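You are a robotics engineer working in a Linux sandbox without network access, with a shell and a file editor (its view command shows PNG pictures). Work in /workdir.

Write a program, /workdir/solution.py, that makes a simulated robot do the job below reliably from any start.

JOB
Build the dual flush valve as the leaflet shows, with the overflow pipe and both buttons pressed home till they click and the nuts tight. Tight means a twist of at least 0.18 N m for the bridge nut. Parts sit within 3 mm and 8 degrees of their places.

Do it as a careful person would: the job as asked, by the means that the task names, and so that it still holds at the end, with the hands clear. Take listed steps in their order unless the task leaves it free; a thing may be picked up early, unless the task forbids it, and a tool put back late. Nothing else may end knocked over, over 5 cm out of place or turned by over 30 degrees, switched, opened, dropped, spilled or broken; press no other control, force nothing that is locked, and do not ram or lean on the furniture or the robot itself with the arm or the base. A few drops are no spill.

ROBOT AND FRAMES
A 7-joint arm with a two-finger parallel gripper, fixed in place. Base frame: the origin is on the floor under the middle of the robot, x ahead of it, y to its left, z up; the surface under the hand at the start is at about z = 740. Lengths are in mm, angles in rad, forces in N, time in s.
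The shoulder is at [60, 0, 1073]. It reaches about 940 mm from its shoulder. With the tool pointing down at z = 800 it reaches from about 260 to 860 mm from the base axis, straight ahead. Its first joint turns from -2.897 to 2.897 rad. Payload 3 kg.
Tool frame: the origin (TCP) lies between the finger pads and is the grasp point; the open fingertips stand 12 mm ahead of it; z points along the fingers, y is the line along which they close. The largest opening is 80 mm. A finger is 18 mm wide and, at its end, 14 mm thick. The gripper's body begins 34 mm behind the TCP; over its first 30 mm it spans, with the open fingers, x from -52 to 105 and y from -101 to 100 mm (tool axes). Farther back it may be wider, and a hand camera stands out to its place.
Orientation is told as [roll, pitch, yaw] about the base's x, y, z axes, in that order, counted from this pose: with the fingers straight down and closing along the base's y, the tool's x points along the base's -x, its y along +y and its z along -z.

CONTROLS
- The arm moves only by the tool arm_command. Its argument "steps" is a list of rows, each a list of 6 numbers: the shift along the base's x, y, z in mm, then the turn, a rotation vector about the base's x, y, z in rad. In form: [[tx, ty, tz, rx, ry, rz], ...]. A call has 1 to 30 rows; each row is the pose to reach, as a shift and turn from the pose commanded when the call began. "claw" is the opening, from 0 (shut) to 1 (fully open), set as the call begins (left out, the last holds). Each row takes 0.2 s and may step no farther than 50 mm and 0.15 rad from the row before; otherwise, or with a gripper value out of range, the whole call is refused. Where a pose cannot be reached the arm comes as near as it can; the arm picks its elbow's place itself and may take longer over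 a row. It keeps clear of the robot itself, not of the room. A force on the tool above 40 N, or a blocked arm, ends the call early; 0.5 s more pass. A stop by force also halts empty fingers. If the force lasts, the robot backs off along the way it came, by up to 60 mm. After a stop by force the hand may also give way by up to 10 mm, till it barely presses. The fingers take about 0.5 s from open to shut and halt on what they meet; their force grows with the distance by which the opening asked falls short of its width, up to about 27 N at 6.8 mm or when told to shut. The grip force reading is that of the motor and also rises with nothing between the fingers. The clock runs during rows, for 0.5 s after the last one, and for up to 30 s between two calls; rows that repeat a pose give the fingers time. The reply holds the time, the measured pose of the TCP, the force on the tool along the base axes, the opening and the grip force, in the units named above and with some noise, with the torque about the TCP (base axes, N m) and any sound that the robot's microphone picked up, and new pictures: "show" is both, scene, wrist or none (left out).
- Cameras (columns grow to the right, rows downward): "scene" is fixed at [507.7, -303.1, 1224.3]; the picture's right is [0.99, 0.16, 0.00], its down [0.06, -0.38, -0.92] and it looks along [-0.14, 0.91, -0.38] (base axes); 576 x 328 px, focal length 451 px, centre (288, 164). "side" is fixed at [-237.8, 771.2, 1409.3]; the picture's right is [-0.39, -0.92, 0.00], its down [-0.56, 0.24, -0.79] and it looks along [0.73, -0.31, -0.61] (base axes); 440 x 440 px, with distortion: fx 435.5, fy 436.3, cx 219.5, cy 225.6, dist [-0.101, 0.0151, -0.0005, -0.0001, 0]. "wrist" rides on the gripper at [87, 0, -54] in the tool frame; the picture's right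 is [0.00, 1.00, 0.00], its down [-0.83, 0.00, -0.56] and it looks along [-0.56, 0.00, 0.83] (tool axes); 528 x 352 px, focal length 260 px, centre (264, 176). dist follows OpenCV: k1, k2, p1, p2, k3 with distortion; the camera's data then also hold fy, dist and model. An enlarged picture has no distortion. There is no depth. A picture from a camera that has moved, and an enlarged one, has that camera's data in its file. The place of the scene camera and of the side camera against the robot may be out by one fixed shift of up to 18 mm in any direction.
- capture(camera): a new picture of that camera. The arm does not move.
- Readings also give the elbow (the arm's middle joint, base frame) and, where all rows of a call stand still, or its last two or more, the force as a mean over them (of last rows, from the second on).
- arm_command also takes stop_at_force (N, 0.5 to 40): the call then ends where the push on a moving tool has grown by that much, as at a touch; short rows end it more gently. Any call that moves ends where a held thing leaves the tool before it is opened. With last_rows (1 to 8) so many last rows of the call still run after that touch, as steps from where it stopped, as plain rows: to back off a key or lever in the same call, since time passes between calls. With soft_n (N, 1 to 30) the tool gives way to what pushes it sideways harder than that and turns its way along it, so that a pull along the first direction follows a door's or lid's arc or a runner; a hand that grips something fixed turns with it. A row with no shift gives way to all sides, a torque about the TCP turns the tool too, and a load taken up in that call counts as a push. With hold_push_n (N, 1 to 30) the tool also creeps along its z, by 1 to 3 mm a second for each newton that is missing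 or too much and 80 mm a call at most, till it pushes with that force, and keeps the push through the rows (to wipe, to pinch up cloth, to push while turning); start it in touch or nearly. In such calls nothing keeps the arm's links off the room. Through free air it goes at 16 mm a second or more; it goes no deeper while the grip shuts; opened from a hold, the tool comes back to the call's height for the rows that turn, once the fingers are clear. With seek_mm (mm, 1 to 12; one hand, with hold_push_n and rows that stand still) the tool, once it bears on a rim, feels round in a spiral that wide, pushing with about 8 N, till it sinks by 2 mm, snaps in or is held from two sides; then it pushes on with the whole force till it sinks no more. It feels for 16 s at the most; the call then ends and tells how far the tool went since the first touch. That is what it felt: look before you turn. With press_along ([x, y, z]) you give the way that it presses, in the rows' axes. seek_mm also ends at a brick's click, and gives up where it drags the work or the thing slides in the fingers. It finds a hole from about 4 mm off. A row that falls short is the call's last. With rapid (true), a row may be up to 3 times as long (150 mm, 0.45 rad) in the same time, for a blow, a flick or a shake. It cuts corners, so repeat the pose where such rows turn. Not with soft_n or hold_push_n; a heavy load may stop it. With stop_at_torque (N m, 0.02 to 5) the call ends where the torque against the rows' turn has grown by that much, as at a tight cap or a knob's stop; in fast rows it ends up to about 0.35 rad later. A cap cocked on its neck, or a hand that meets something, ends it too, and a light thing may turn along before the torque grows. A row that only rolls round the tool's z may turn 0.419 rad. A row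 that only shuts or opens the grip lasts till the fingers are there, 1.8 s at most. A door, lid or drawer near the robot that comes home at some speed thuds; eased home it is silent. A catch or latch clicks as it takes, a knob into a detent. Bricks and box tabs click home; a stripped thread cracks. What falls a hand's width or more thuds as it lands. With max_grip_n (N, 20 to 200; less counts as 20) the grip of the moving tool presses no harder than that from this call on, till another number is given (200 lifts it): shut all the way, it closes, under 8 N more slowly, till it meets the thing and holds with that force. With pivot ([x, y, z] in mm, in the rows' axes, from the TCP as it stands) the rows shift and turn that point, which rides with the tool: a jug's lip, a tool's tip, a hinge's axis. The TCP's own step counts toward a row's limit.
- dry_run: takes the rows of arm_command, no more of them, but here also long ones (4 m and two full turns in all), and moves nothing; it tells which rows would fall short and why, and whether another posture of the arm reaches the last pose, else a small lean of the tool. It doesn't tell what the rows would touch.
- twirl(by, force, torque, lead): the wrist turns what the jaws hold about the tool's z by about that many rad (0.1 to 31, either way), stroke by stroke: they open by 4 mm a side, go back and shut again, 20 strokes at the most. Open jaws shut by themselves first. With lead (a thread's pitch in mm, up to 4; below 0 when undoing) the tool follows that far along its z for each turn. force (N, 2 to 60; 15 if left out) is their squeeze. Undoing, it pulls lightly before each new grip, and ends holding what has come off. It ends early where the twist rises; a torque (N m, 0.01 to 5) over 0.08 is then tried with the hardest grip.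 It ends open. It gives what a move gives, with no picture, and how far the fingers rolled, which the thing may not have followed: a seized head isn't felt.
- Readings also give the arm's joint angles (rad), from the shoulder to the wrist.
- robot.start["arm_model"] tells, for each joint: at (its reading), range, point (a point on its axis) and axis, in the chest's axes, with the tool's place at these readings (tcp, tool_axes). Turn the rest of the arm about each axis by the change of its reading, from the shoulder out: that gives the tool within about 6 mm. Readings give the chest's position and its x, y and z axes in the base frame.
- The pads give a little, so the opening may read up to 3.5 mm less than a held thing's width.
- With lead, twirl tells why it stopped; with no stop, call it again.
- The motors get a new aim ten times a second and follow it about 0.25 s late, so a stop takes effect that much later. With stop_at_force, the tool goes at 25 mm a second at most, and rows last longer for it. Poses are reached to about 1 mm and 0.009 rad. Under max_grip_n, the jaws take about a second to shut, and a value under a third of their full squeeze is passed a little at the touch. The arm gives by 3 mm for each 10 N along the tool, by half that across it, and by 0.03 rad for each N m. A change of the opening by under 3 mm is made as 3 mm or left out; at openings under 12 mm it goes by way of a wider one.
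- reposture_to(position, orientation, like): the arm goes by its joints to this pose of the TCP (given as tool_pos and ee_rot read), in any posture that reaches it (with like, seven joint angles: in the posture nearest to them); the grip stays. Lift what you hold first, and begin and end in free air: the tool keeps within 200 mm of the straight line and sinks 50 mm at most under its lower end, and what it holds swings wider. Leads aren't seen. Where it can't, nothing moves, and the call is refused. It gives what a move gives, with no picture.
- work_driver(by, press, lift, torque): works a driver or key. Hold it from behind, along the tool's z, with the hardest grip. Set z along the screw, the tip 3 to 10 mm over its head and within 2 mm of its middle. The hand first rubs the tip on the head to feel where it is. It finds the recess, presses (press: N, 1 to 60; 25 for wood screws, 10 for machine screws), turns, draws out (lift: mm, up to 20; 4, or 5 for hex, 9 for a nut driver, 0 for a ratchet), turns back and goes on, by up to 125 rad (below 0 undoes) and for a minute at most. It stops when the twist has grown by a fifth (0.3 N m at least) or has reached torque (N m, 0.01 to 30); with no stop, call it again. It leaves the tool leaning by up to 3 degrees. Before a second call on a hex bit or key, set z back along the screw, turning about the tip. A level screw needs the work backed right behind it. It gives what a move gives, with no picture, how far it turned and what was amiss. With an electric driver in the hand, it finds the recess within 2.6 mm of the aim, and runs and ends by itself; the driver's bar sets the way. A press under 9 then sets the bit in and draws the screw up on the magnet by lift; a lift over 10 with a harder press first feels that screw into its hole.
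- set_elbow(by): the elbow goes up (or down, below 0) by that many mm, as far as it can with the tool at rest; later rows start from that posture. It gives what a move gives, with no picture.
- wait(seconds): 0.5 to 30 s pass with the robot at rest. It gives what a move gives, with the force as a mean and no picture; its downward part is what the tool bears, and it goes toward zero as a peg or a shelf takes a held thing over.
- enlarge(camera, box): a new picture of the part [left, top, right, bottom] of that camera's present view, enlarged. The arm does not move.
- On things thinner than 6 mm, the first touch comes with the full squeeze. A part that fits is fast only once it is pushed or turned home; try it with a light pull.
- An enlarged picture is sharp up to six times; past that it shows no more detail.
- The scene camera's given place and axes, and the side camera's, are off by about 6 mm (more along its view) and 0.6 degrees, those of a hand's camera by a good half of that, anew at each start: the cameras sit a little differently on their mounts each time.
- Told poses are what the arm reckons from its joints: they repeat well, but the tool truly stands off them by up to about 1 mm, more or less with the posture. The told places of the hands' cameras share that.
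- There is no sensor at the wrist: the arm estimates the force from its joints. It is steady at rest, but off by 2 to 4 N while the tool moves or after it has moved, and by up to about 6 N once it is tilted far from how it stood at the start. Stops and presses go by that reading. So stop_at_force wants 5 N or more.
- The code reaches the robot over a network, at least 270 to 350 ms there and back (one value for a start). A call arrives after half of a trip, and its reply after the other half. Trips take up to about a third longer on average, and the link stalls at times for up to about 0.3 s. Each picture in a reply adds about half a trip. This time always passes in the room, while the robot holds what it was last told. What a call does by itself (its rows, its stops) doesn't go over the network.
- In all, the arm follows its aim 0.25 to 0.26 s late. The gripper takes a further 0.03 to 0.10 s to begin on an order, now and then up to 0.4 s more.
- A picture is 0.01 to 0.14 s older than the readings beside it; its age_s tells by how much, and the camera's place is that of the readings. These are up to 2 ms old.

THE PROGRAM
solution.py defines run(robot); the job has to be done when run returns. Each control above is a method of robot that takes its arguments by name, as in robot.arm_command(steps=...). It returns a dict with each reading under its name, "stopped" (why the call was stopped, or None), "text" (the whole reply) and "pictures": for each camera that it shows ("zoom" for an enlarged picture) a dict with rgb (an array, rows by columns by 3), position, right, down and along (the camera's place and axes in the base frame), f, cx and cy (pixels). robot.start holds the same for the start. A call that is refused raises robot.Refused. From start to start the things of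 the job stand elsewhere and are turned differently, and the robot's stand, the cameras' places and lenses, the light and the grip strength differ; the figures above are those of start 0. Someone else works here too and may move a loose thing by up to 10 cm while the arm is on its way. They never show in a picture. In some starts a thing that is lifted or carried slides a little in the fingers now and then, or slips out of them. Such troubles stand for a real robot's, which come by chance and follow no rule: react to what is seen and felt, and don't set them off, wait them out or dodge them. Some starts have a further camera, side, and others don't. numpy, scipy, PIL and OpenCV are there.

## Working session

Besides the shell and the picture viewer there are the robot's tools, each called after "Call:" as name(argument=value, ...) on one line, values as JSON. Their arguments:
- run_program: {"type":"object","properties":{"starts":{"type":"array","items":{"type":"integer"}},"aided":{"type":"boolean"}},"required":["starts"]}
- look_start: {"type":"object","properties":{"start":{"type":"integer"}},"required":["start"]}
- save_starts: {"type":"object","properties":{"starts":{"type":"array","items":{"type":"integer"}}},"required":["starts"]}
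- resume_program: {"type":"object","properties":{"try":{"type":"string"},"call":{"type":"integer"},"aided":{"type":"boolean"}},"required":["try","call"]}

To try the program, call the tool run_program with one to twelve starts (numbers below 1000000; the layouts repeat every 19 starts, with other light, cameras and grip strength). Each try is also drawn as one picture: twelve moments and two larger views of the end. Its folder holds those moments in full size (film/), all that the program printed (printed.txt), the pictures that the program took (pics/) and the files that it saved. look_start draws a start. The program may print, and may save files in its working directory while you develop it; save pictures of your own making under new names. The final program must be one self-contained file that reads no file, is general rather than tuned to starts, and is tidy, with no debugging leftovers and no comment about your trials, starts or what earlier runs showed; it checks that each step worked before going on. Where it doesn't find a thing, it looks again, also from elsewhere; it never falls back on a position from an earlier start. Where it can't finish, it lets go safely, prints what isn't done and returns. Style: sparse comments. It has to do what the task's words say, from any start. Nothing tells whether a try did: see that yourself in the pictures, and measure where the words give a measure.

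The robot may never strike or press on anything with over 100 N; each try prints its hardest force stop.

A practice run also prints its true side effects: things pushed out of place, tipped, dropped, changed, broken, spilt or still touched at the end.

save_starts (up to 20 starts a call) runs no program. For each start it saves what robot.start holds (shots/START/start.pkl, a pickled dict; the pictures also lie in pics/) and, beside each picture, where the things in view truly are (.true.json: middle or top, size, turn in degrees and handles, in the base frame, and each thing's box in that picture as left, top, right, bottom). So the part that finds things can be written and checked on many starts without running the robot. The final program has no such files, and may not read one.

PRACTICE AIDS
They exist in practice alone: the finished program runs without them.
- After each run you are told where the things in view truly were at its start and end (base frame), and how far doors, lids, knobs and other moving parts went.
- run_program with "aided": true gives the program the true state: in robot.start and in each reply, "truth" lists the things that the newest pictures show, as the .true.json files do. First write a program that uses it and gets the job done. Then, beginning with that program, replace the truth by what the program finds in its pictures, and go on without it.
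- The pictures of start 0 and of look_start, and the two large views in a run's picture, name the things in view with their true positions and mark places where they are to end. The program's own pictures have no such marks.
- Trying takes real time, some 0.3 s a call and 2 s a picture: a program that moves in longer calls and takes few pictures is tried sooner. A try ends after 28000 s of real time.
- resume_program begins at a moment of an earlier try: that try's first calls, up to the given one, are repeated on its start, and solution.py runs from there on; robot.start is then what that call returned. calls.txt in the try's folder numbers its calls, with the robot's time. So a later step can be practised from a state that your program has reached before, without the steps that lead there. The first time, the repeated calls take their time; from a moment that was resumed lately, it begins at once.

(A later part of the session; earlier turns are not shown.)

```bash
cd /workdir/dev; cat p3_find.py p4_arm.py
```

```text
# ---------------------------------------------------------------- finding the parts

# Log red/green, blue/green and brightness against the board's: the middle and the spread.
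COLOURS = {"black": ((-0.03, 0.07, -1.0), (0.12, 0.14, 0.5)), "grey": ((-0.04, 0.07, -0.4), (0.12, 0.12, 0.6)),
           "white": ((-0.02, 0.03, 0.1), (0.12, 0.12, 0.6)), "chrome": ((-0.03, 0.06, 0.0), (0.2, 0.2, 0.7)),
           "gold": ((0.18, -0.78, 0.0), (0.2, 0.4, 0.9)), "blue": ((-0.42, 0.55, -0.65), (0.25, 0.25, 0.7)),
           "green": ((-0.65, -0.42, -0.2), (0.32, 0.25, 0.8))}
CELL = 40
CELLS = [vec(x, y, 0) for x in np.arange(-340, 341, CELL) for y in np.arange(-215, 186, CELL)]
SURE, LIKELY = 0.55, 0.4


def enough_for(part):
    """The belief needed in a part: chance likenesses are rarer for long ones."""
    return 0.42 if part.shape.reach > 45 else 0.52


def tones(view):
    r, g, b = np.moveaxis(np.log(cv2.blur(view.rgb, (3, 3)).astype(np.float32) + 8), -1, 0)
    return np.dstack([r - g, b - g, g])


def board_tone(view):
    P = grid(320, 10)
    P = P[(floor(P) == 0) & view.shows(P)]
    j, i = view.pixel(P).astype(int).T
    return np.median(tones(view)[i, j], 0)


def likeness(view, colour):
    if colour not in view.cache:
        middle, spread = np.array(COLOURS[colour], np.float32)
        off = np.nansum(((tones(view) - view.white - middle) / spread) ** 2, 2)
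        view.cache[colour] = packed(np.exp(-0.5 * off ** 2) * view.free)
    return view.cache[colour]


def colour_scores(view, body, colour, shifts, screens=()):
    """Whether the body's picture has its colour, from 0.1 to 1, for each shift of the body."""
    centre = body.centre
    P = body.pose.out(body.shape.points[::1 + len(body.shape.points) // 29])
    P = P + 0.2 * (centre - P)
    P = P[unhidden(view, P, screens)]
    moves = view.pixel(centre + shifts) - view.pixel(centre)
    share = gather(likeness(view, colour)[None], 0, view.pixel(P), moves).sum(1) / 255 / (len(P) + 1)
    return np.minimum(1, 0.1 + 1.8 * share)


def attitudes(shape, tilts):
    if not shape.round:
        return [turn(Z * a) for a in np.arange(0, 180, 4) * DEG] if 0 in tilts else []
    turns = []
    for tilt in np.array(tilts) * DEG:
        n = 1 + int(np.sin(tilt) * max(14, 0.8 * shape.reach))
        turns += [turn(tilt * heading(2 * np.pi * k / n)) for k in range(n)]
    return turns


def best_match(views, part, R, spots, tolerance):
    """The best of the spots for the part resting in this attitude, by the two views that suit it best."""
    centres = resting(part.shape, R, spots)
    body = centred(part.shape, centres.mean(0), R)
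    shifts = centres - body.centre
    scores = [edge_scores(view, body, shifts, tolerance) * colour_scores(view, body, part.colour, shifts)
              for view in views]
    scores = np.sort(scores, 0)[-2:].mean(0)
    return float(scores.max()), centred(part.shape, centres[scores.argmax()], R)


def belief(views, part, body, screens):
    """How well the views that show it bear this body out, from 0 to 1."""
    total, seen = 0.0, 0.1
    for view in views:
        share, shown = agreement(view, body, screens)
        total += shown * share * colour_scores(view, body, part.colour, np.zeros((1, 3)), screens)[0]
        seen += shown
    return total / seen


def settle(views, part, body, screens, spans=(2.5, 1.5, 1.0, 0.6)):
    """Refines a guess; one that stands on end stays so."""
    if abs(body.pose.axis[2]) > 0.9999:
        free = play((3, 3, 0.2), yaw=0 if part.shape.round else 0.05)
    else:
        free = play((3, 3, 1.5), 0.15, 0.15)
    body = refine(views, body, free, spans, screens)
    return belief(views, part, body, screens), body


def near(bodies, point, views, within):
    """The bodies that may stand between the views and the point."""
    rays = np.vstack([point + unit(v.eye - point) * np.arange(0, 300, 10)[:, None] for v in views])
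    return [b for b in bodies if b.distance(rays).min() < within]


def on_level(body):
    return np.ptp(floor(body.centre + 1.2 * (body.points - body.centre))) == 0


def identify(views, part, seed, screens, half=12):
    """The part's likeliest pose near the seed, in any attitude, with the belief in it."""
    screens = near(screens, seed.centre, views, seed.shape.reach)
    spots = seed.centre + grid(half, 2)
    flat = turn(swing(seed.pose.axis, Z * np.sign(seed.pose.axis[2] + 0.5))) @ seed.pose.R
    flat = flat if flat[2, 2] > 0 else flat @ turn(np.pi * X)
    best = settle(views, part, best_match(views, part, flat, spots, 1.5)[1], screens)
    if best[0] > SURE and on_level(best[1]):
        upturned = settle(views, part, end_for_end(best[1]), screens) if part.shape.round else best
        return upturned if upturned[0] > best[0] + 0.05 else best
    if part.shape.round:
        turns = attitudes(part.shape, (18, 33, 48, 65, 80, 90, 100, 180))
    else:
        turns = [flat @ turn(w) for w in (0.2 * X, -0.2 * X, 0.07 * Y, -0.07 * Y)]
    guesses = sorted((best_match(views, part, R, spots, 2) for R in turns), key=lambda g: -g[0])
    fits = [settle(views, part, body, screens) for _, body in guesses[:6]]
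    for _, body in sorted(fits, key=lambda fit: -fit[0])[:2 * part.shape.round]:
        # A fit may be right but for being end for end, or stuck at a slightly wrong lean.
        guesses = [centred(part.shape, body.centre, body.pose.R @ turn(0.2 * w)) for w in (X, -X, Y, -Y)]
        guesses += [end_for_end(body), settle(views, part, end_for_end(body), screens)[1]]
        fits += [settle(views, part, guess, screens) for guess in guesses]
    for _ in range(3):
        fits.append(settle(views, part, max(fits, key=lambda fit: fit[0])[1], screens))
    for score, body in fits:
        score *= 0.95 if body.pose.axis[2] > -0.9 else 0.9
        if score > best[0] and body.pose.axis[2] < np.cos(3 * DEG):
            best = score, body
    return best


def overlaps(body, others):
    P = body.points
    return any(norm(other.centre - body.centre) < other.shape.reach + body.shape.reach
               and np.mean(other.distance(P) < -1.5) > 0.05 for other in others)


def unexplained(view, known):
    """The picture's edges, less those of the board and of the known bodies."""
    edgy = cv2.resize((view.responses(2.0).max(0) > 76).astype(np.uint8), view.size) * view.free
    for body in known:
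        for piece in body.shape.pieces:
            for P in piece.hulls():
                cv2.fillConvexPoly(edgy, cv2.convexHull(view.pixel(body.pose.out(P)).astype(np.int32)), 0)
    rim = view.pixel(BOARD.edges(view.eye, 2)[:, :3]).astype(np.int32)
    cv2.polylines(edgy, rim[:, None].repeat(2, 1), False, 0, 7)
    return cv2.morphologyEx(edgy, cv2.MORPH_OPEN, np.ones((4, 4)))


def candidates(views, part, tilts, known):
    """Rough poses of the part anywhere in the work area, the likeliest first."""
    marks = [(unexplained(view, known) * (likeness(view, part.colour) > 127))[None] for view in views]
    turns = attitudes(part.shape, tilts)
    seeds = []
    for cell in CELLS:
        spots = cell + grid(CELL / 2, 3.3)
        P = spots + Z * (floor(cell) + min(part.shape.middle[2], 12))
        shown = [view for view, mark in zip(views, marks)
                 if gather(mark, 0, view.pixel(P), np.zeros((1, 2))).mean() > 0.02]
        if len(shown) > 1:
            seeds += [best_match(shown, part, R, spots, 3) for R in turns]
    found = []
    for score, seed in sorted(seeds, key=lambda s: -s[0])[:200]:
        if score > 0.12 and all(norm(seed.centre - b.centre) > 15 for _, b in found) and not overlaps(seed, known):
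            found.append((score, seed))
    return found[:4]


def find_leaflet(views):
    """The leaflet's pose: white inside its outline, the blue table outside."""
    t = np.linspace(-1, 1, 30)[:, None]
    rim = np.vstack([vec(210, 0, 0) * t, vec(210, 75, 0) + 70 * Y * t, vec(-210, 75, 0) + 70 * Y * t])
    outward = np.repeat([-Y, X, -X], 30, 0)
    best = -1, None
    for half, step, fan in (150, 6, np.arange(-30, 31, 2)), (8, 1, np.arange(-2, 2.1, 0.4)):
        start = best[1] or Pose(vec(0, 150, TABLE_TOP + 5), turn(X * LEAFLET_LEAN))
        shifts = grid(half, step)
        for yaw in fan * DEG:
            pose = start.turned(Z * yaw, start.p)
            score = np.zeros(len(shifts))
            for view in views:
                if "paper" not in view.cache:
                    tone = tones(view) - view.white
                    table = (abs(tone[..., 0] + 0.21) < 0.1) & (abs(tone[..., 1] - 0.19) < 0.11)
                    paper = (abs(tone[..., :2]) < 0.09).all(2) & (tone[..., 2] > -0.3)
                    view.cache["paper"] = np.array([paper, table]) * (view.free > 0)
                gap = outward * (1 + 0.7 * step)
                inner, outer = (view.pixel(pose.out(rim + k * gap) + shifts[:, None]) for k in (-1, 1))
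                hits = [gather(view.cache["paper"], k, uv.reshape(-1, 2), np.zeros((1, 2)))
                        for k, uv in enumerate((inner, outer))]
                score += (hits[0] & hits[1]).reshape(len(shifts), -1).mean(1)
            if score.max() > best[0]:
                best = score.max(), pose.moved(shifts[score.argmax()])
        best = best if step == 1 else (-1, best[1])
    return best


# ---------------------------------------------------------------- the arm

DOWNWARD = np.diag([-1.0, 1, -1])
LENS = vec(87, 0, -54)
LENS_AXES = np.array([[0, 1, 0], [-0.8274, 0, -0.5617], [-0.5617, 0, 0.8274]])
UPPER_ARM, FOREARM, WRIST_OFFSET, HAND_LENGTH = 326.6, 392.8, 88.0, 207.0
SHOULDER_KINK, ELBOW_KINK = 0.2554, 0.2116
EASY, RULED_OUT = 55.0, 1000.0


def bearing(v):
    return float(np.arctan2(v[1], v[0]))


def hand_attitude(yaw, lean=0.0, towards=0.0):
    """Fingers down and turned by yaw, then leant so that they point a little towards that bearing."""
    return turn(lean * heading(towards - np.pi / 2)) @ turn(Z * yaw) @ DOWNWARD


def posture(tool, shoulder):
    """The joint angles with the elbow straight up, the wrist's distance and place, and the forearm's direction."""
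    z = tool.axis
    d = tool.p - HAND_LENGTH * z - shoulder
    forearm = unit(unit(level(d)) - 0.6 * Z)
    for _ in range(8):
        across = unit(forearm - (forearm @ z) * z)
        wrist = d - WRIST_OFFSET * across
        out, stretch = unit(level(wrist)), norm(wrist)
        span, rise = min(max(stretch, 150), UPPER_ARM + FOREARM - 0.5), np.arcsin(wrist[2] / stretch)
        slope = rise - np.arccos((FOREARM ** 2 + span ** 2 - UPPER_ARM ** 2) / (2 * FOREARM * span)) - ELBOW_KINK
        last, forearm = forearm, np.cos(slope) * out + np.sin(slope) * Z
        if last @ forearm > 0.99999:
            break
    upper = rise + np.arccos((UPPER_ARM ** 2 + span ** 2 - FOREARM ** 2) / (2 * UPPER_ARM * span))
    side, bend = np.cross(Z, out), np.cross(forearm, z)
    q2 = np.pi / 2 - upper - SHOULDER_KINK
    q7 = np.arctan2(across @ tool.R[:, 1], -across @ tool.R[:, 0])
    q = vec(bearing(out), q2, 0, np.pi / 2 - slope - q2, np.arctan2(np.cross(side, bend) @ forearm, side @ bend),
            angle(forearm, z), q7 - 2 * np.pi * (q7 > 2.36))
    return q, stretch, shoulder + wrist, forearm


def barrier(excess):
    """A cost that rules a thing out once the excess is above 0, yet shows the way back."""
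    return RULED_OUT + 30 * excess if excess > 0 else 0.0


def strain(tool, shoulder):
    """How awkward the pose is for the arm."""
    q, stretch, _, _ = posture(tool, shoulder)
    nearest = norm(level(tool.out(LENS) - shoulder))
    wrist = min(max(0.15 - q[5], abs(q[4]) - 1.2), max(0.35 - q[5], abs(q[4]) - 1.9))
    excess = max((stretch - 712) / 3, (310 - nearest) / 5, 20 * max(q[3] - 2.85, wrist, abs(q[6] + 0.8) - 2.7))
    return (2 * abs(q[6] + 0.5) + 5 * abs(q[4]) + 30 * max(0, 0.4 - q[5]) + 0.1 * max(0, 380 - nearest)
            + 0.3 * max(0, stretch - 680) + 10 * max(0, stretch - 705) + barrier(excess))


def course(a, b, shoulder, stride=45.0, twist=0.13):
    """Poses from a to b, round the shoulder and within the range of the last joint."""
    def coordinates(pose):
        tilt, d = swing(-Z, pose.axis), pose.p - shoulder
        yaw = bearing((turn(-tilt) @ pose.R @ DOWNWARD)[:, 0])
        return np.r_[norm(level(d)), bearing(d), d[2], tilt, (yaw - bearing(d) + 2.36) % (2 * np.pi)]

    start, change = coordinates(a), coordinates(b) - coordinates(a)
    length = norm(change[:3] * [1, start[0] + max(0, change[0]), 1])
    n = int(np.ceil(max(length / stride, (norm(change[3:6]) + abs(change[6] + change[1])) / twist, 1)))
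    poses = []
    for c in start + change * np.arange(1, n + 1)[:, None] / n:
        R = turn(c[3:6]) @ turn(Z * (c[6] + c[1] - 2.36)) @ DOWNWARD
        poses.append(Pose(shoulder + c[0] * heading(c[1]) + c[2] * Z, R))
    return poses


class Arm:
    """The robot in a frame of our choice. aim is the pose last commanded, tool the pose measured."""

    def __init__(self, robot):
        self.robot, self.frame, self.mount = robot, at(0, 0, 0), np.zeros(6)
        self.shoulder = vec(*robot.start["chest position"]) + robot.start["arm_model"]["point"][0]
        self.white = np.full(3, np.nan)
        self.clicks, self.shut = 0, False
        self.note(robot.start)

    def work_in(self, frame):
        back = frame.inverse()
        self.frame = self.frame * frame
        self.shoulder, self.aim, self.tool = back.out(self.shoulder), back * self.aim, back * self.tool

    def note(self, reply, aim=None):
        self.reply, self.width = reply, reply["width"]
        R = Rotation.from_euler("xyz", reply["ee_rot"]).as_matrix() @ DOWNWARD
        self.tool = self.frame.inverse() * Pose(vec(*reply["tool_pos"]), R)
        self.force = vec(*reply["contact_force"]) @ self.frame.R
        self.clicks += any(sound in str(reply.get("heard")) for sound in ("snap", "click"))
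        self.aim = self.tool
        if aim is not None and not reply.get("stopped"):
            shift, twist = self.tool.p - aim.p, turn_of(self.tool.R @ aim.R.T)
            if norm(self.force) > 5:
                self.aim = aim
            elif norm(shift) < 2 and norm(twist) < 0.02:
                self.aim = aim.turned(0.4 * twist, aim.p).moved(0.4 * shift)
        return reply

    def rows(self, poses):
        return [list(self.frame.R @ (pose.p - self.aim.p)) + list(self.frame.R @ turn_of(pose.R @ self.aim.R.T))
                for pose in poses]

    def move(self, goal, stride=45.0, **options):
        """Returns why the move was stopped, or None."""
        poses = course(self.aim, goal, self.shoulder, stride)
        for k in range(0, len(poses), 30):
            leg = poses[k:k + 30]
            if self.note(self.robot.arm_command(steps=self.rows(leg), **options), leg[-1])["stopped"]:
                break
        return self.reply["stopped"]

    def reach(self, goal):
        """A move in free air that is put right if it ends off the mark."""
        for _ in range(3):
            if self.move(goal) or norm(level(self.tool.p - goal.p)) < 0.4:
                break
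        return self.reply["stopped"]

    def push(self, goal, force, stride=3.0, till_click=False):
        """Goes down to the goal step by step, giving way sideways where it meets resistance.
        Returns whether it got there (or heard the click) with no more than that force."""
        line, rest, clicks = goal.p.copy(), self.force[2], self.clicks
        inward = unit(level(self.shoulder - goal.p))
        for _ in range(60):
            lag = max(0.0, self.tool.p[2] - self.aim.p[2])
            if lag > 1.5:
                line[:2] = self.tool.p[:2]
            line[2] = self.aim.p[2] - min(stride, self.tool.p[2] - goal.p[2] + 0.3)
            # Under an upward force the arm also yields outward.
            self.move(Pose(line + 0.25 * max(0.0, lag - 1) * inward, goal.R))
            if self.tool.p[2] < goal.p[2] + 0.6 or till_click and self.clicks > clicks:
                return True
            if self.reply["stopped"] or self.force[2] - rest > force:
                break
        return False

    def seek(self, force):
        """Feels round for the way in, and follows it down."""
        self.note(self.robot.arm_command(steps=[[0] * 6] * 3, hold_push_n=force, seek_mm=3,
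                                         press_along=list(self.frame.R @ -Z)))

    def unload(self):
        if norm(self.tool.p - self.aim.p) > 1.5:
            self.move(self.tool)

    def grip(self, width):
        self.shut = width == 0
        self.note(self.robot.arm_command(steps=[[0] * 6] * 2, claw=min(width / 80, 1)), self.aim)

    def pause(self):
        self.note(self.robot.wait(seconds=1), self.aim)

    def twirl(self, by, torque):
        """Returns whether the twist rose to that torque."""
        self.shut = False
        reply = self.note(self.robot.twirl(by=by, force=15, torque=torque, lead=float(np.copysign(2, by))))
        return "rose to the torque" in str(reply["stopped"])

    def straighten(self):
        """Brings the elbow back on top if it has wandered; wants free air."""
        q = posture(self.tool, self.shoulder)[0]
        q[0] += bearing(self.frame.R[:, 0])
        if np.abs(q - self.reply["joint angles"]).max() > 0.5:
            with suppress(self.robot.Refused):
                self.note(self.robot.reposture_to(position=list(self.reply["tool_pos"]),
                                                  orientation=list(self.reply["ee_rot"]), like=list(q)))

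    def view(self, picture):
        view = View(picture, self.frame, self.mount, [self.tool.out(box.corners) for box in fingers(self.width)])
        view.white = self.white
        return view

    def enlarged(self, box):
        return self.robot.enlarge(camera="wrist", box=[int(edge) for edge in box])["pictures"]["zoom"]

    def look(self, point=None, radius=None):
        """The hand camera's whole view, or that of a ball round the point."""
        if point is None:
            return self.view(self.enlarged((0, 0, 528, 352)))
        q = turn(self.mount[3:]).T @ (LENS_AXES @ (self.tool.into(point) - LENS) - self.mount[:3])
        half = vec(3, 2) * np.clip(round(130 * radius / q[2]), 15, 88)
        middle = np.clip(np.round(260 * q[:2] / q[2]) + [264, 176], half, [528, 352] - half)
        view = self.view(self.enlarged(np.r_[middle - half, middle + half]))
        view.white = self.white * [1, 1, np.nan]
        return view

    def panorama(self):
        return self.view(stitched(self.enlarged((0, 0, 528, 352)), [self.enlarged(box) for box in TILES]))


def facing(point, R, distance):
    """The tool's pose with the point in the middle of the hand camera's view."""
    return Pose(point - R @ (LENS + distance * LENS_AXES[2]), R)
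```

```bash
cd /workdir/dev; cat p5_plan.py
```

```text
# ---------------------------------------------------------------- planning

HAND = [Box((-25, 25), (-102, 102), (-64, -34)), Box((-32, 32), (-102, 102), (-100, -64)),
        Box((-53, -25), (-20, 20), (-88, -35)), Box((68, 106), (-15, 15), (-78, -35)),
        Box((25, 76), (-9, 9), (-96, -56)), Box((-46, 46), (-46, 46), (-230, -100))]
HAND_SKIN = np.vstack([box.skin(14) for box in HAND[:4]])
PALM, ARM_RADIUS = 34.0, 62.0
# Room left for whatever stands beside the board.
KEEP_OUT = np.vstack([Box((side * x, side * 480), (-210, 150), (z - 1, z)).skin(12)
                      for side in (1, -1) for x, z in ((348, 42), (392, 72))])
FIXTURE = np.vstack([BLOCK.skin(4), PEG.skin(4)])
STAND_SKIN = np.vstack([piece.skin(4) for piece in WHOLE_STAND.pieces])
LEAFLET_SKIN = LEAFLET.pieces[0].skin(8)
STANDOFF, HOVER = 50.0, 22.0
DIRECT, REGRASP, ONE_REGRASP, TWO_REGRASPS = 0, 50, 85, 150
SPOTS = np.array([(x, y, 0.0) for x in range(-280, 281, 20) for y in range(-150, 51, 20)])


@cache
def finger_skin(width):
    return np.vstack([box.skin(4) for box in fingers(width)[::3]] + [box.corners for box in fingers(width)])


@cache
def hand_bounds(width):
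    boxes = fingers(width)[:3] + HAND
    return np.array([[box.lo, box.hi] for box in boxes], np.float32).transpose(1, 2, 0)[..., None]


def height(P):
    return float((P[:, 2] - floor(P)).min())


class Room:
    """What the hand must keep clear of."""

    def __init__(self, shoulder, *clouds):
        self.shoulder, self.points = shoulder, np.vstack(clouds)
        self.columns = np.ascontiguousarray(self.points.T, np.float32)
        self.known_holds = {}

    def gap(self, tool, width, load=None, most=12.0):
        """The least distance of the hand and of what it holds from the room, up to most."""
        P = tool.R.T.astype(np.float32) @ (self.columns - tool.p[:, None].astype(np.float32))
        gap = most
        if load is not None:
            close = np.abs(P - load.centre[:, None].astype(np.float32)).max(0) < load.shape.reach + most
            gap = load.distance(P[:, close].T).min(initial=gap)
        x, y, z = P[0], np.abs(P[1], out=P[1]), P[2]
        body = (z < most - PALM) & (y < 102 + most) & ((abs(x) < 53 + most) | (abs(x - 53) < 53 + most) & (y < 30))
        P = P[:, body | (z < 12 + most) & (abs(x) < 11 + most) & (y < width / 2 + 26 + most)]
        lo, hi = hand_bounds(round(width))
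        d = np.maximum(lo - P[:, None], P[:, None] - hi)
        return float((np.sqrt((np.maximum(d, 0) ** 2).sum(0)) + np.minimum(d.max(0), 0)).min(initial=gap))

    def arm_gap(self, tool):
        _, _, wrist, forearm = posture(tool, self.shoulder)
        # The forearm holds the wrist from one side.
        fork = wrist + 75 * unit(np.cross(forearm, tool.axis))
        balls = np.float32([tool.p - HAND_LENGTH * tool.axis, wrist, (wrist + fork) / 2, fork, fork - 80 * forearm])
        return min(((self.columns - p[:, None]) ** 2).sum(0).min() for p in balls) ** 0.5 - ARM_RADIUS

    def cost(self, poses, width, least=1.8, enough=np.inf):
        """How tight and how awkward these poses are; the reckoning ends early at enough."""
        cost = strain(poses[0], self.shoulder) + 0.5 * angle(poses[0].axis, -Z) / DEG
        gap = min(8.0, height(poses[0].out(HAND_SKIN)) - 0.5)

        def total():
            return cost + 90 / max(gap, least) + barrier(least - gap)

        for pose in poses:
            if total() >= enough:
                return total()
            gap = self.gap(pose, width, most=gap)
        far = strain(poses[-1], self.shoulder)
        return total() + (far if far > RULED_OUT else 0) + barrier(-self.arm_gap(poses[0]) / 3)

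    def admits(self, part, held):
        """Whether the part can go to its place as it is held, with room to spare."""
        if not may_fit(part, held):
            return False
        key = part, *np.round(held.axis * 25), *np.round(held.p / 3)
        if key not in self.known_holds:
            self.known_holds[key] = next(fittings(self, part, held, 2.5), None) is not None
        return self.known_holds[key]

    def route(self, start, goal, width, load=None):
        """The corners of the lowest free way up, across and down, or None."""
        for lift in range(0, 300, 15):
            z = max(start.p[2], goal.p[2]) + lift
            a, b = (pose.moved(Z * (z - pose.p[2])) for pose in (start, goal))
            way = course(a, b, self.shoulder, 14, 0.1)
            margin = 14 if lift else max(6, min(self.gap(pose, width, load, 15) for pose in (start, goal)) - 1)
            if all(self.gap(pose, width, load, margin) >= margin and height(pose.out(HAND_SKIN)) > 20
                   and self.arm_gap(pose) > 10 for pose in way[::5] + way):
                return [a, b, goal]
        return None


@dataclass
class Grasp:
    tool: Pose
    girth: float
    width: float
    direct: bool
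    cost: float

    @property
    def before(self):
        return self.tool.moved(-STANDOFF * self.tool.axis)


# A hold is told by: spin about the part's axis, pitch against it, skew, height on the part,
# shift across and between the pads, and the spare opening. A pitch of None takes the part by its ends.
HOLD_PLAY = vec(4 * DEG, 3 * DEG, 3 * DEG, 2, 1.2, 0.7, 1)


def holds(part, pose):
    low, high = part.band
    spins = np.arange(0, 360, 10) * DEG + bearing(pose.R[2]) if part.shape.round else (0, np.pi)
    heights = [part.grip - 1.5, *np.arange(max((low + high) / 2, high - 24), low + 2, -max(8, (high - low) / 4))]
    for size in range(0, 181, 5):
        for pitch, z, spin in product({size, -size}, heights if size else [part.grip - 3], spins):
            yield False, vec(spin, pitch * DEG, 0, z, 0, 0, 14)
    if part.shape is ROD:
        for spin, pitch in product(spins, (0, np.pi)):
            yield True, vec(spin, pitch, 0, part.shape.middle[2], 0, 0, 14)


def judge(room, part, pose, by_ends, hold, enough, most):
    """The grasp for that hold, with the cost of taking it and of what is then left to do."""
    spin, pitch, skew, z, across, between, spare = hold
    R = pose.R @ turn(Z * spin) @ DOWNWARD @ turn(Y * pitch if not by_ends else X * np.pi / 2 * np.cos(pitch))
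    R = R @ turn(Z * skew)
    roll, girth = abs(R[2, 1]), part.shape.hi[2] if by_ends else part.girth
    if R[2, 2] > -0.6 or roll > 0.42 or abs(skew) > 9 * DEG or not 5 <= spare <= 14:
        return None
    centre = pose.out(part.shape.middle if by_ends else Z * z)
    width = girth + round(spare)
    tool = Pose(centre + R @ vec(across, between, -3), R)
    cost = 20 * roll + 2 * abs(skew) / DEG + 3 * abs(between) + abs(across) + 0.1 * max(0, part.grip - z)
    fits = may_fit(part, tool.inverse() * pose)
    cost += 1.2 * angle(tool.axis, -pose.axis) / DEG if fits and part.shape is not ROD else 0
    left = DIRECT if fits else REGRASP
    if left > most or cost + left + 16 + 0.5 * angle(tool.axis, -Z) / DEG >= enough:
        return None
    tool = tool.moved(Z * max(0.0, 1.9 - min(height(tool.out(finger_skin(w))) for w in (width, girth))))
    left = effort(room, part, tool.inverse() * pose, girth)
    if left > most:
        return None
    line = centre + grid(2, 1, R[:, 0], R[:, 2])[::3] if by_ends else pose.out(np.outer(np.arange(*part.band) + 0.5, Z))
    x, _, z = tool.into(line).T
    covered = ((abs(x) < 7) & (z > -5) & (z < 10.5)).sum()
    own = Room(room.shoulder, pose.out(part.shape.points)).gap(tool, width, most=6)
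    cost += left + 60 / np.clip(covered, 1, 12) + barrier((2 if part.shape is SEAL else 5) - covered) + 12 / max(own, 1) + barrier(1.2 - own)
    way = [tool.moved(d) for d in (0 * Z, 15 * Z, 35 * Z, -20 * tool.axis, -STANDOFF * tool.axis)]
    return Grasp(tool, girth, width, left == DIRECT, cost + room.cost(way, width, enough=enough - cost))


def best_grasp(room, part, pose, most, patient):
    """The best grasp of the part with no more than that effort left after it, or None."""
    found = []
    for by_ends, hold in holds(part, pose):
        best = found[0][0].cost if found else np.inf
        grasp = judge(room, part, pose, by_ends, hold, best if best < EASY else np.inf, most)
        if grasp is not None:
            found = sorted(found + [(grasp, by_ends, hold)], key=lambda f: f[0].cost)[:12]
    chance = np.random.default_rng(0)

    def improved(grasp, by_ends, hold, steps):
        for size in np.linspace(1.5, 0.2, steps):
            trial = hold + size * HOLD_PLAY * chance.normal(size=7) * (chance.random(7) < 0.5)
            trial[0] = trial[0] if part.shape.round else hold[0]
            trial[6] = min(trial[6], 14) if grasp.cost < RULED_OUT else chance.uniform(5, 14)
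            better = judge(room, part, pose, by_ends, trial, grasp.cost, most)
            if better is not None and better.cost < grasp.cost:
                grasp, hold = better, trial
        return grasp, by_ends, hold

    for steps, enough in ((150, EASY), (1000, RULED_OUT))[:1 + patient]:
        if found and found[0][0].cost >= enough:
            found = sorted((improved(*f, steps) for f in found), key=lambda f: f[0].cost)
    return found[0][0] if found and found[0][0].cost < RULED_OUT else None


def plan(room, part, pose):
    """The best grasp of the part, or None. Those that leave less to do are sought first."""
    grasps = []
    for patient, most in product((False, True), (DIRECT, ONE_REGRASP, TWO_REGRASPS)):
        if all(grasp.cost > most and not patient for grasp in grasps):
            grasps += filter(None, [best_grasp(room, part, pose, most, patient)])
    return min(grasps, key=lambda grasp: grasp.cost, default=None)


def squared(part, held, girth):
    """The part's pose in the tool's frame once the pads have turned it square and centred it."""
    if part.shape.round:
        normal = unit(Y - held.axis[1] * held.axis) if girth == part.girth else held.axis
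    else:
        normal = held.R[:, 1]
    held = held.turned(swing(normal * np.sign(normal[1]), Y), 0 * Z)
    return held.moved(-Y * held.out(part.shape.middle)[1])


def may_fit(part, held, slack=0.0):
    """Whether the part is held straight enough for its place; held is its pose in the tool's frame."""
    return angle(held.axis, -Z) < slack + DEG * {ROD: 52, PIPE: 11, BRIDGE: 11}.get(part.shape, 16)


def fittings(room, part, held, least):
    """Ever better poses in which to let the part go at its place."""
    best = RULED_OUT
    for spin in np.arange(0, 360, 6 if part.shape.round else 180) * DEG:
        tool = part.place * at(0, 0, 0, spin) * held.inverse()
        if not part.seat.p[:2].any():
            tip = tool.into(VALVE.pose.out(Z * part.tip))[2] - 11 * np.sin(angle(tool.axis, -Z))
            tool = tool.moved(Z * max(0, 4 - PALM - tip) / -tool.axis[2])
        rise = part.tip + HOVER - (tool * held).p[2]
        cost = room.cost([tool.moved(Z * z) for z in np.linspace(0, rise, 5)], part.girth + 8, least, best)
        if cost < best:
            best = cost
            yield tool


def fitting(room, part, held):
    """The best pose in which to let the part go at its place, or None."""
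    return [None, *fittings(room, part, held, 1.2)][-1] if may_fit(part, held, 4 * DEG) else None


def from_above(room, point, width):
    """The best pose with the fingers straight down at the point."""
    poses = [Pose(point, hand_attitude(yaw)) for yaw in np.arange(0, 360, 10) * DEG]
    return min(poses, key=lambda pose: room.cost([pose.moved(Z * z) for z in (0, 20, 40)], width, 1.2))


def release(part, held, girth, lying, leeway=1.0):
    """How to hold the tool over level ground so that the part, let go, comes to rest upright or lying.
    Returns the tool's pose and the angle that the part has left to fall, or None."""
    slack = leeway * DEG * (14 if lying else {NUT: 24, TUBE: 13, PIPE: 6, ROD: 1}.get(part.shape, 32))
    axis = DOWNWARD @ held.axis
    fault = swing(axis, unit(level(axis)) if lying else Z)
    for left in np.arange(max(0, norm(fault) - 48 * DEG), min(slack, norm(fault)) + 1e-6, 3 * DEG):
        R = turn(fault - unit(fault) * left) @ DOWNWARD
        load = Body(part.shape, Pose(0 * Z, R) * held)
        tool = Pose(-Z * load.points[:, 2].min() - level(load.centre), R)
        if min(tool.out(finger_skin(girth + 8))[:, 2].min(), tool.out(HAND_SKIN)[:, 2].min() - 3) > 4 - 3 * leeway:
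            return tool, left
    return None


def effort(room, part, held, girth):
    """What is still to do with the part held so, in the units of Room.cost."""
    if room.admits(part, held):
        return DIRECT
    upright = part.shape is not ROD and release(part, held, girth, False)
    if upright:
        return REGRASP + upright[1] / DEG
    if part.shape.round and part.shape is not SEAL and release(part, held, girth, True):
        return ONE_REGRASP if part.shape is ROD else TWO_REGRASPS
    return np.inf


def open_spots(room, radius):
    """Places on the board with the most room round them, in easy reach."""
    things = room.points[room.points[:, 2] > 2, :2]
    free = np.array([np.hypot(*(things - spot[:2]).T).min() for spot in SPOTS])
    merit = np.minimum(free, 110) - 0.3 * abs(np.hypot(*(SPOTS - room.shoulder)[:, :2].T) - 590)
    spots = []
    for k in np.argsort(-merit):
        if free[k] > radius + 15 and all(norm(SPOTS[k] - spot) > 70 for spot in spots):
            spots.append(SPOTS[k])
    return spots[:6]


def setting_down(room, part, held, girth, aside=False):
    """The tool's pose for setting the part down so that it can be taken better, and where it will rest."""
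    for lying in (False, True) if part.shape is not ROD or aside else (True,):
        way = release(part, held, girth, lying) or release(part, held, girth, lying, 1.25)
        if way is None:
            continue
        poses = [at(*spot, yaw) * way[0] for spot in open_spots(room, part.shape.reach)
                 for yaw in np.arange(0, 360, 30) * DEG]
        costs = [room.cost([pose, pose.moved(Z * 40)], girth + 8, 1.0) + 0.2 * k for k, pose in enumerate(poses)]
        best, found = (np.inf, None), 0
        for k in np.argsort(costs)[:20]:
            if costs[k] > RULED_OUT or found > 3 * lying:
                break
            load = poses[k] * held
            # A lying tube is propped up by its flange.
            R = turn(swing(load.axis, unit(level(load.axis)) - 0.13 * Z * (part.shape is TUBE) if lying else Z)) @ load.R
            rest = centred(part.shape, resting(part.shape, R, load.out(part.shape.middle)[None])[0], R).pose
            grasp = best_grasp(room, part, rest, ONE_REGRASP if lying and part.shape is not ROD else DIRECT, False)
            if grasp is not None:
                found += 1
                best = min(best, (grasp.cost + costs[k], (poses[k], rest)), key=lambda option: option[0])
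        if found:
            return best[1]
    return None
```

```bash
cd /workdir/dev; cat p6_job.py
```

```text
# ---------------------------------------------------------------- the job

TABLE_HEIGHT = 740.0
# Round the stand, for calibration: yaw and lean in degrees, distance.
ORBIT = (-60, 0, 300), (-15, 15, 330), (30, -10, 260), (75, 0, 340), (120, 15, 280), (165, 20, 270)
# Over the board, for the survey: the camera's place, yaw and lean in degrees.
STATIONS = ([(vec(x, -220, 330), 90, -10) for x in (-220, 0, 220)]
            + [(vec(x, 100, 390), 260, 20) for x in (200, 0, -200)])
SEARCH_ORDER = "green", "blue", "gold", "black", "grey", "white", "chrome"


class Trouble(Exception):
    pass


class Scene:
    """Where things are, and the looking that finds it out."""

    def __init__(self, arm):
        self.arm, self.parts = arm, kit()
        VALVE.pose = ORIGIN
        self.fixed = [VALVE, Body(Shape(BLOCK), ORIGIN)]
        self.fixed_points, self.surveys = None, 0
        self.parts[0].pose = SEAL_REST

    def bodies(self, *without):
        return self.fixed + [part.body for part in self.parts if (part.fitted or part.pose) and part not in without]

    def fitted(self, *without):
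        return [part.body for part in self.parts if part.fitted and part not in without]

    def room(self, *without, seated=()):
        parts = [body.points for body in self.bodies(*without, *seated)[len(self.fixed):]]
        parts += [part.place.out(part.shape.points) for part in seated]
        return Room(self.arm.shoulder, self.fixed_points, VALVE.pose.out(STAND_SKIN), *parts)

    def travel(self, goal, carried=None, held=None):
        arm = self.arm
        load = Body(carried.shape, held) if carried else None
        way = self.room(carried).route(arm.aim, goal, arm.width, load)
        if way is None:
            raise Trouble("there is no free way")
        for pose in way:
            if norm(pose.p - arm.aim.p) + 100 * norm(pose.R - arm.aim.R) > 0.5 and arm.move(pose):
                raise Trouble(f"the arm stopped on its way: {arm.reply['stopped']}")

    def find_jig(self):
        arm = self.arm
        ahead = bearing(arm.tool.p - arm.shoulder)
        for swivel, yaw in product(vec(0, -35, 35) * DEG, vec(0, -50, 50, -100, 100) * DEG):
            spot = level(arm.shoulder) + 460 * heading(ahead + swivel) + (TABLE_HEIGHT + 390) * Z
            arm.move(Pose(spot, hand_attitude(ahead + swivel + yaw)))
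            score, jig = find_stand(arm.look(), TABLE_HEIGHT - TABLE_TOP)
            if score > 0.35:
                arm.mount[:] = 0
                jig, score = calibrate(self.orbit(jig.out(85 * Z)), jig, arm.mount)
                if score > LIKELY:
                    arm.work_in(jig)
                    self.fixed_points = np.vstack([FIXTURE, KEEP_OUT])
                    return
        raise Trouble("the valve stand is nowhere to be seen")

    def orbit(self, point):
        arm, views = self.arm, []
        out = bearing(point - arm.shoulder)
        for yaw, lean, distance in ORBIT:
            for more in range(0, 31, 10):
                R = hand_attitude(out + yaw * DEG, (lean + more) * DEG, out)
                pose = facing(point, R, distance)
                pose = facing(point, R, distance + 1.3 * max(0, point[2] + 125 - pose.p[2]))
                if strain(pose, arm.shoulder) < EASY:
                    arm.move(pose)
                    views.append(arm.look(point, 80))
                    break
        return views

    def overview(self):
        arm, views = self.arm, []
        aside = (0, 1, -1)[self.surveys % 3]
        self.surveys += 1
        for spot, yaw, lean in STATIONS:
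            spot, yaw = spot + 60 * aside * X, yaw + 15 * aside
            out = bearing(spot - arm.shoulder)
            R = hand_attitude(min(yaw * DEG, out + 185 * DEG), lean * DEG, out)
            poses = [Pose(spot - R @ LENS + shift * heading(out), R) for shift in sorted(range(-150, 151, 15), key=abs)]
            self.travel(next((pose for pose in poses if strain(pose, arm.shoulder) < EASY), poses[0]))
            arm.straighten()
            views.append(arm.panorama())
            views[-1].white = board_tone(views[-1])
        arm.white = np.median([view.white for view in views], 0) * [1, 1, np.nan]
        return views

    def survey(self):
        """Looks the whole board over and finds every loose part that isn't where it was."""
        views = self.overview()
        if len(self.fixed) < 3:
            score, leaflet = find_leaflet(views)
            self.fixed.append(Body(LEAFLET, leaflet))
            self.fixed_points = np.vstack([FIXTURE, KEEP_OUT[~bare_table(views, KEEP_OUT)], leaflet.out(LEAFLET_SKIN)])
        else:
            self.track_stand(views, self.fitted(), True)
        loose = [part for part in self.parts if not part.fitted]
        for part in loose:
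            if part.pose is not None and settle(views, part, part.body, self.screens(part, views))[0] < LIKELY:
                self.look_again(part)
        loose.sort(key=lambda part: (SEARCH_ORDER.index(part.colour), -part.shape.reach))
        doubtful = []
        for tilts, part in product([(0,), (35, 90)], loose):
            if part.pose is None:
                doubtful += self.search(part, views, tilts)
        for _, part, body in sorted(doubtful, key=lambda find: -find[0]):
            if part.pose is None and not overlaps(body, self.bodies()):
                part.pose = body.pose

    def screens(self, part, views):
        return near(self.bodies(part), part.body.centre, views, part.shape.reach)

    def search(self, part, views, tilts):
        """Sets the part's pose if it shows beyond doubt; else returns the doubtful finds."""
        known, doubtful = self.bodies(), []
        for _, seed in candidates(views, part, tilts, known):
            score, body = identify(views, part, seed, known)
            if score < 0.2:
                continue
            if score < 0.65 or body.pose.axis[2] < 0.9999 or not on_level(body):
                score, body = identify(self.close_ups(body, part), part, body, known)
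            margin = score - enough_for(part)
            if margin > 0.13 and not overlaps(body, known):
                part.pose = body.pose
                return []
            if margin > 0:
                doubtful.append((margin, part, body))
        return doubtful

    def vantages(self, body, part, count):
        """Poses from which the body shows well, from different sides."""
        shoulder, room, centre = self.arm.shoulder, self.room(), body.centre
        out = bearing(centre - shoulder)
        options = []
        for yaw in np.arange(-105, 176, 35) * DEG:
            poses = [facing(centre, hand_attitude(out + yaw, lean * DEG, out), distance)
                     for distance in (240, 300, 380) for lean in (0, 12, -12, 24)]
            costs = [strain(pose, shoulder) + 0.8 * k for k, pose in enumerate(poses)]
            for k in np.argsort(costs):
                pose = poses[k]
                if costs[k] < EASY and room.gap(pose, 80, most=25) >= 25 and room.arm_gap(pose) > 10:
                    eye = pose.out(LENS)
                    P = body.edges(eye)[0][::3]
                    hidden = np.any([b.hides(P, eye) for b in self.bodies(part)], 0).mean()
                    options.append((costs[k] + 60 * hidden, yaw, pose))
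                    break
        chosen = []
        while options and len(chosen) < count:
            _, yaw, pose = min(options, key=lambda option: option[0])
            chosen.append(pose)
            options = [option for option in options if abs(option[1] - yaw) > 50 * DEG]
        return chosen

    def close_ups(self, body, part, count=2):
        views = []
        for pose in self.vantages(body, part, count):
            self.travel(pose)
            views.append(self.arm.look(body.centre, body.shape.reach + 22))
        return views

    def look_again(self, part):
        for count in 2, 4:
            views = self.close_ups(part.body, part, count)
            score, body = settle(views, part, part.body, self.screens(part, views))
            if score < 0.7 or body.pose.axis[2] < 0.9999:
                score, body = max((score, body), identify(views, part, part.body, self.bodies(part)),
                                  key=lambda fit: fit[0])
            if abs(score - enough_for(part) + 0.05) > 0.1:
                break
        part.pose = body.pose if score > enough_for(part) - 0.04 else None

    def locate(self, part):
        """Brings the part's pose up to date, looking everywhere if it has gone."""
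        for last in False, False, True:
            if part.pose is not None:
                self.look_again(part)
            if part.pose is not None or last:
                return
            self.survey()

    def grasp_for(self, part):
        """The best grasp of the part where it is, or None. Either end of the pipe or seal may be its top."""
        poses = [part.pose] + [end_for_end(part.body).pose] * (part.shape in (PIPE, SEAL))
        options = [(plan(self.room(part), part, pose), pose) for pose in poses if pose.axis[2] > -0.5 or len(poses) < 2]
        grasp, part.pose = min(options, key=lambda option: option[0].cost if option[0] else np.inf)
        return grasp

    def track_stand(self, views, screens, wide):
        """Brings the stand's pose up to date; wide lets it have moved far."""
        stand, shifts = Body(STAND, VALVE.pose), grid(16, 2)
        views = [view for view in views if agreement(view, stand, screens)[1] > 0.08]
        if not views:
            return
        best = 0.0, stand
        for yaw in np.arange(-15, 16, 3) * DEG if wide else ():
            guess = Body(STAND, VALVE.pose.turned(Z * yaw, VALVE.pose.p))
            scores = sum(edge_scores(view, guess, shifts, 2, screens) for view in views)
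            if scores.max() > best[0]:
                best = scores.max(), Body(STAND, guess.pose.moved(shifts[scores.argmax()]))
        fits = [refine(views, guess, play((1, 1, 0.05), yaw=0.01), (3, 2, 1.2, 0.7), screens)
                for guess in (stand, best[1])[:1 + wide]]
        shares = [np.mean([agreement(view, fit, screens)[0] for view in views]) for fit in fits]
        if max(shares) < 0.3:
            raise Trouble("the stand doesn't show where it was")
        pose = fits[np.argmax(shares)].pose
        VALVE.pose = Pose(level(pose.p), pose.R)

    def find_on_stand(self, part):
        """The part as it is seen on its guide, or None."""
        arm, whole, close = self.arm, [], []
        for pose in self.vantages(part.body, part, 4):
            self.travel(pose)
            whole.append(arm.look(VALVE.centre, 105))
            close.append(arm.look(part.body.centre, part.shape.reach + 22))
            if len(whole) > 1:
                self.track_stand(whole, self.fitted(), True)
                score, body = on_guide(whole + close, part, self.screens(part, close))
                if score > (SURE if len(whole) < 4 else LIKELY):
                    return body
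        return None


def on_guide(views, part, screens):
    """The part's likeliest pose along its guide, with the belief in it."""
    lifts = np.arange(-1, part.tip + 3 - part.seat.p[2], 0.5)
    seated, shifts = Body(part.shape, part.place), np.outer(lifts, Z)
    scores = sum(edge_scores(view, seated, shifts, 1) * colour_scores(view, seated, part.colour, shifts)
                 for view in views)
    guesses = [part.body.pose]
    for _ in range(3):
        guesses.append(part.place.moved(shifts[scores.argmax()]))
        scores[abs(lifts - lifts[scores.argmax()]) < 3] = 0
    fits = [refine(views, Body(part.shape, pose), play((0.4, 0.4, 1.5), 0.01, 0.003), screens=screens)
            for pose in guesses]
    fits.append(refine(views, Body(part.shape, part.place.moved(shifts[-10])), play((2, 2, 3), 0.2, 0.003),
                       (4, 3, 2, 1.2, 0.7), screens))
    return max(((belief(views, part, fit, screens), fit) for fit in fits), key=lambda option: option[0])


def bare_table(views, P):
    """Under which of the points some view shows the table and nothing on it."""
    bare = np.zeros(len(P), bool)
    patches = level(P)[:, None] + TABLE_TOP * Z + grid(24, 12)
    for view in views:
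        hits = gather(view.cache["paper"], 1, view.pixel(patches.reshape(-1, 3)), np.zeros((1, 2)))
        bare |= hits.reshape(len(P), -1).mean(1) > 0.9
    return bare
```

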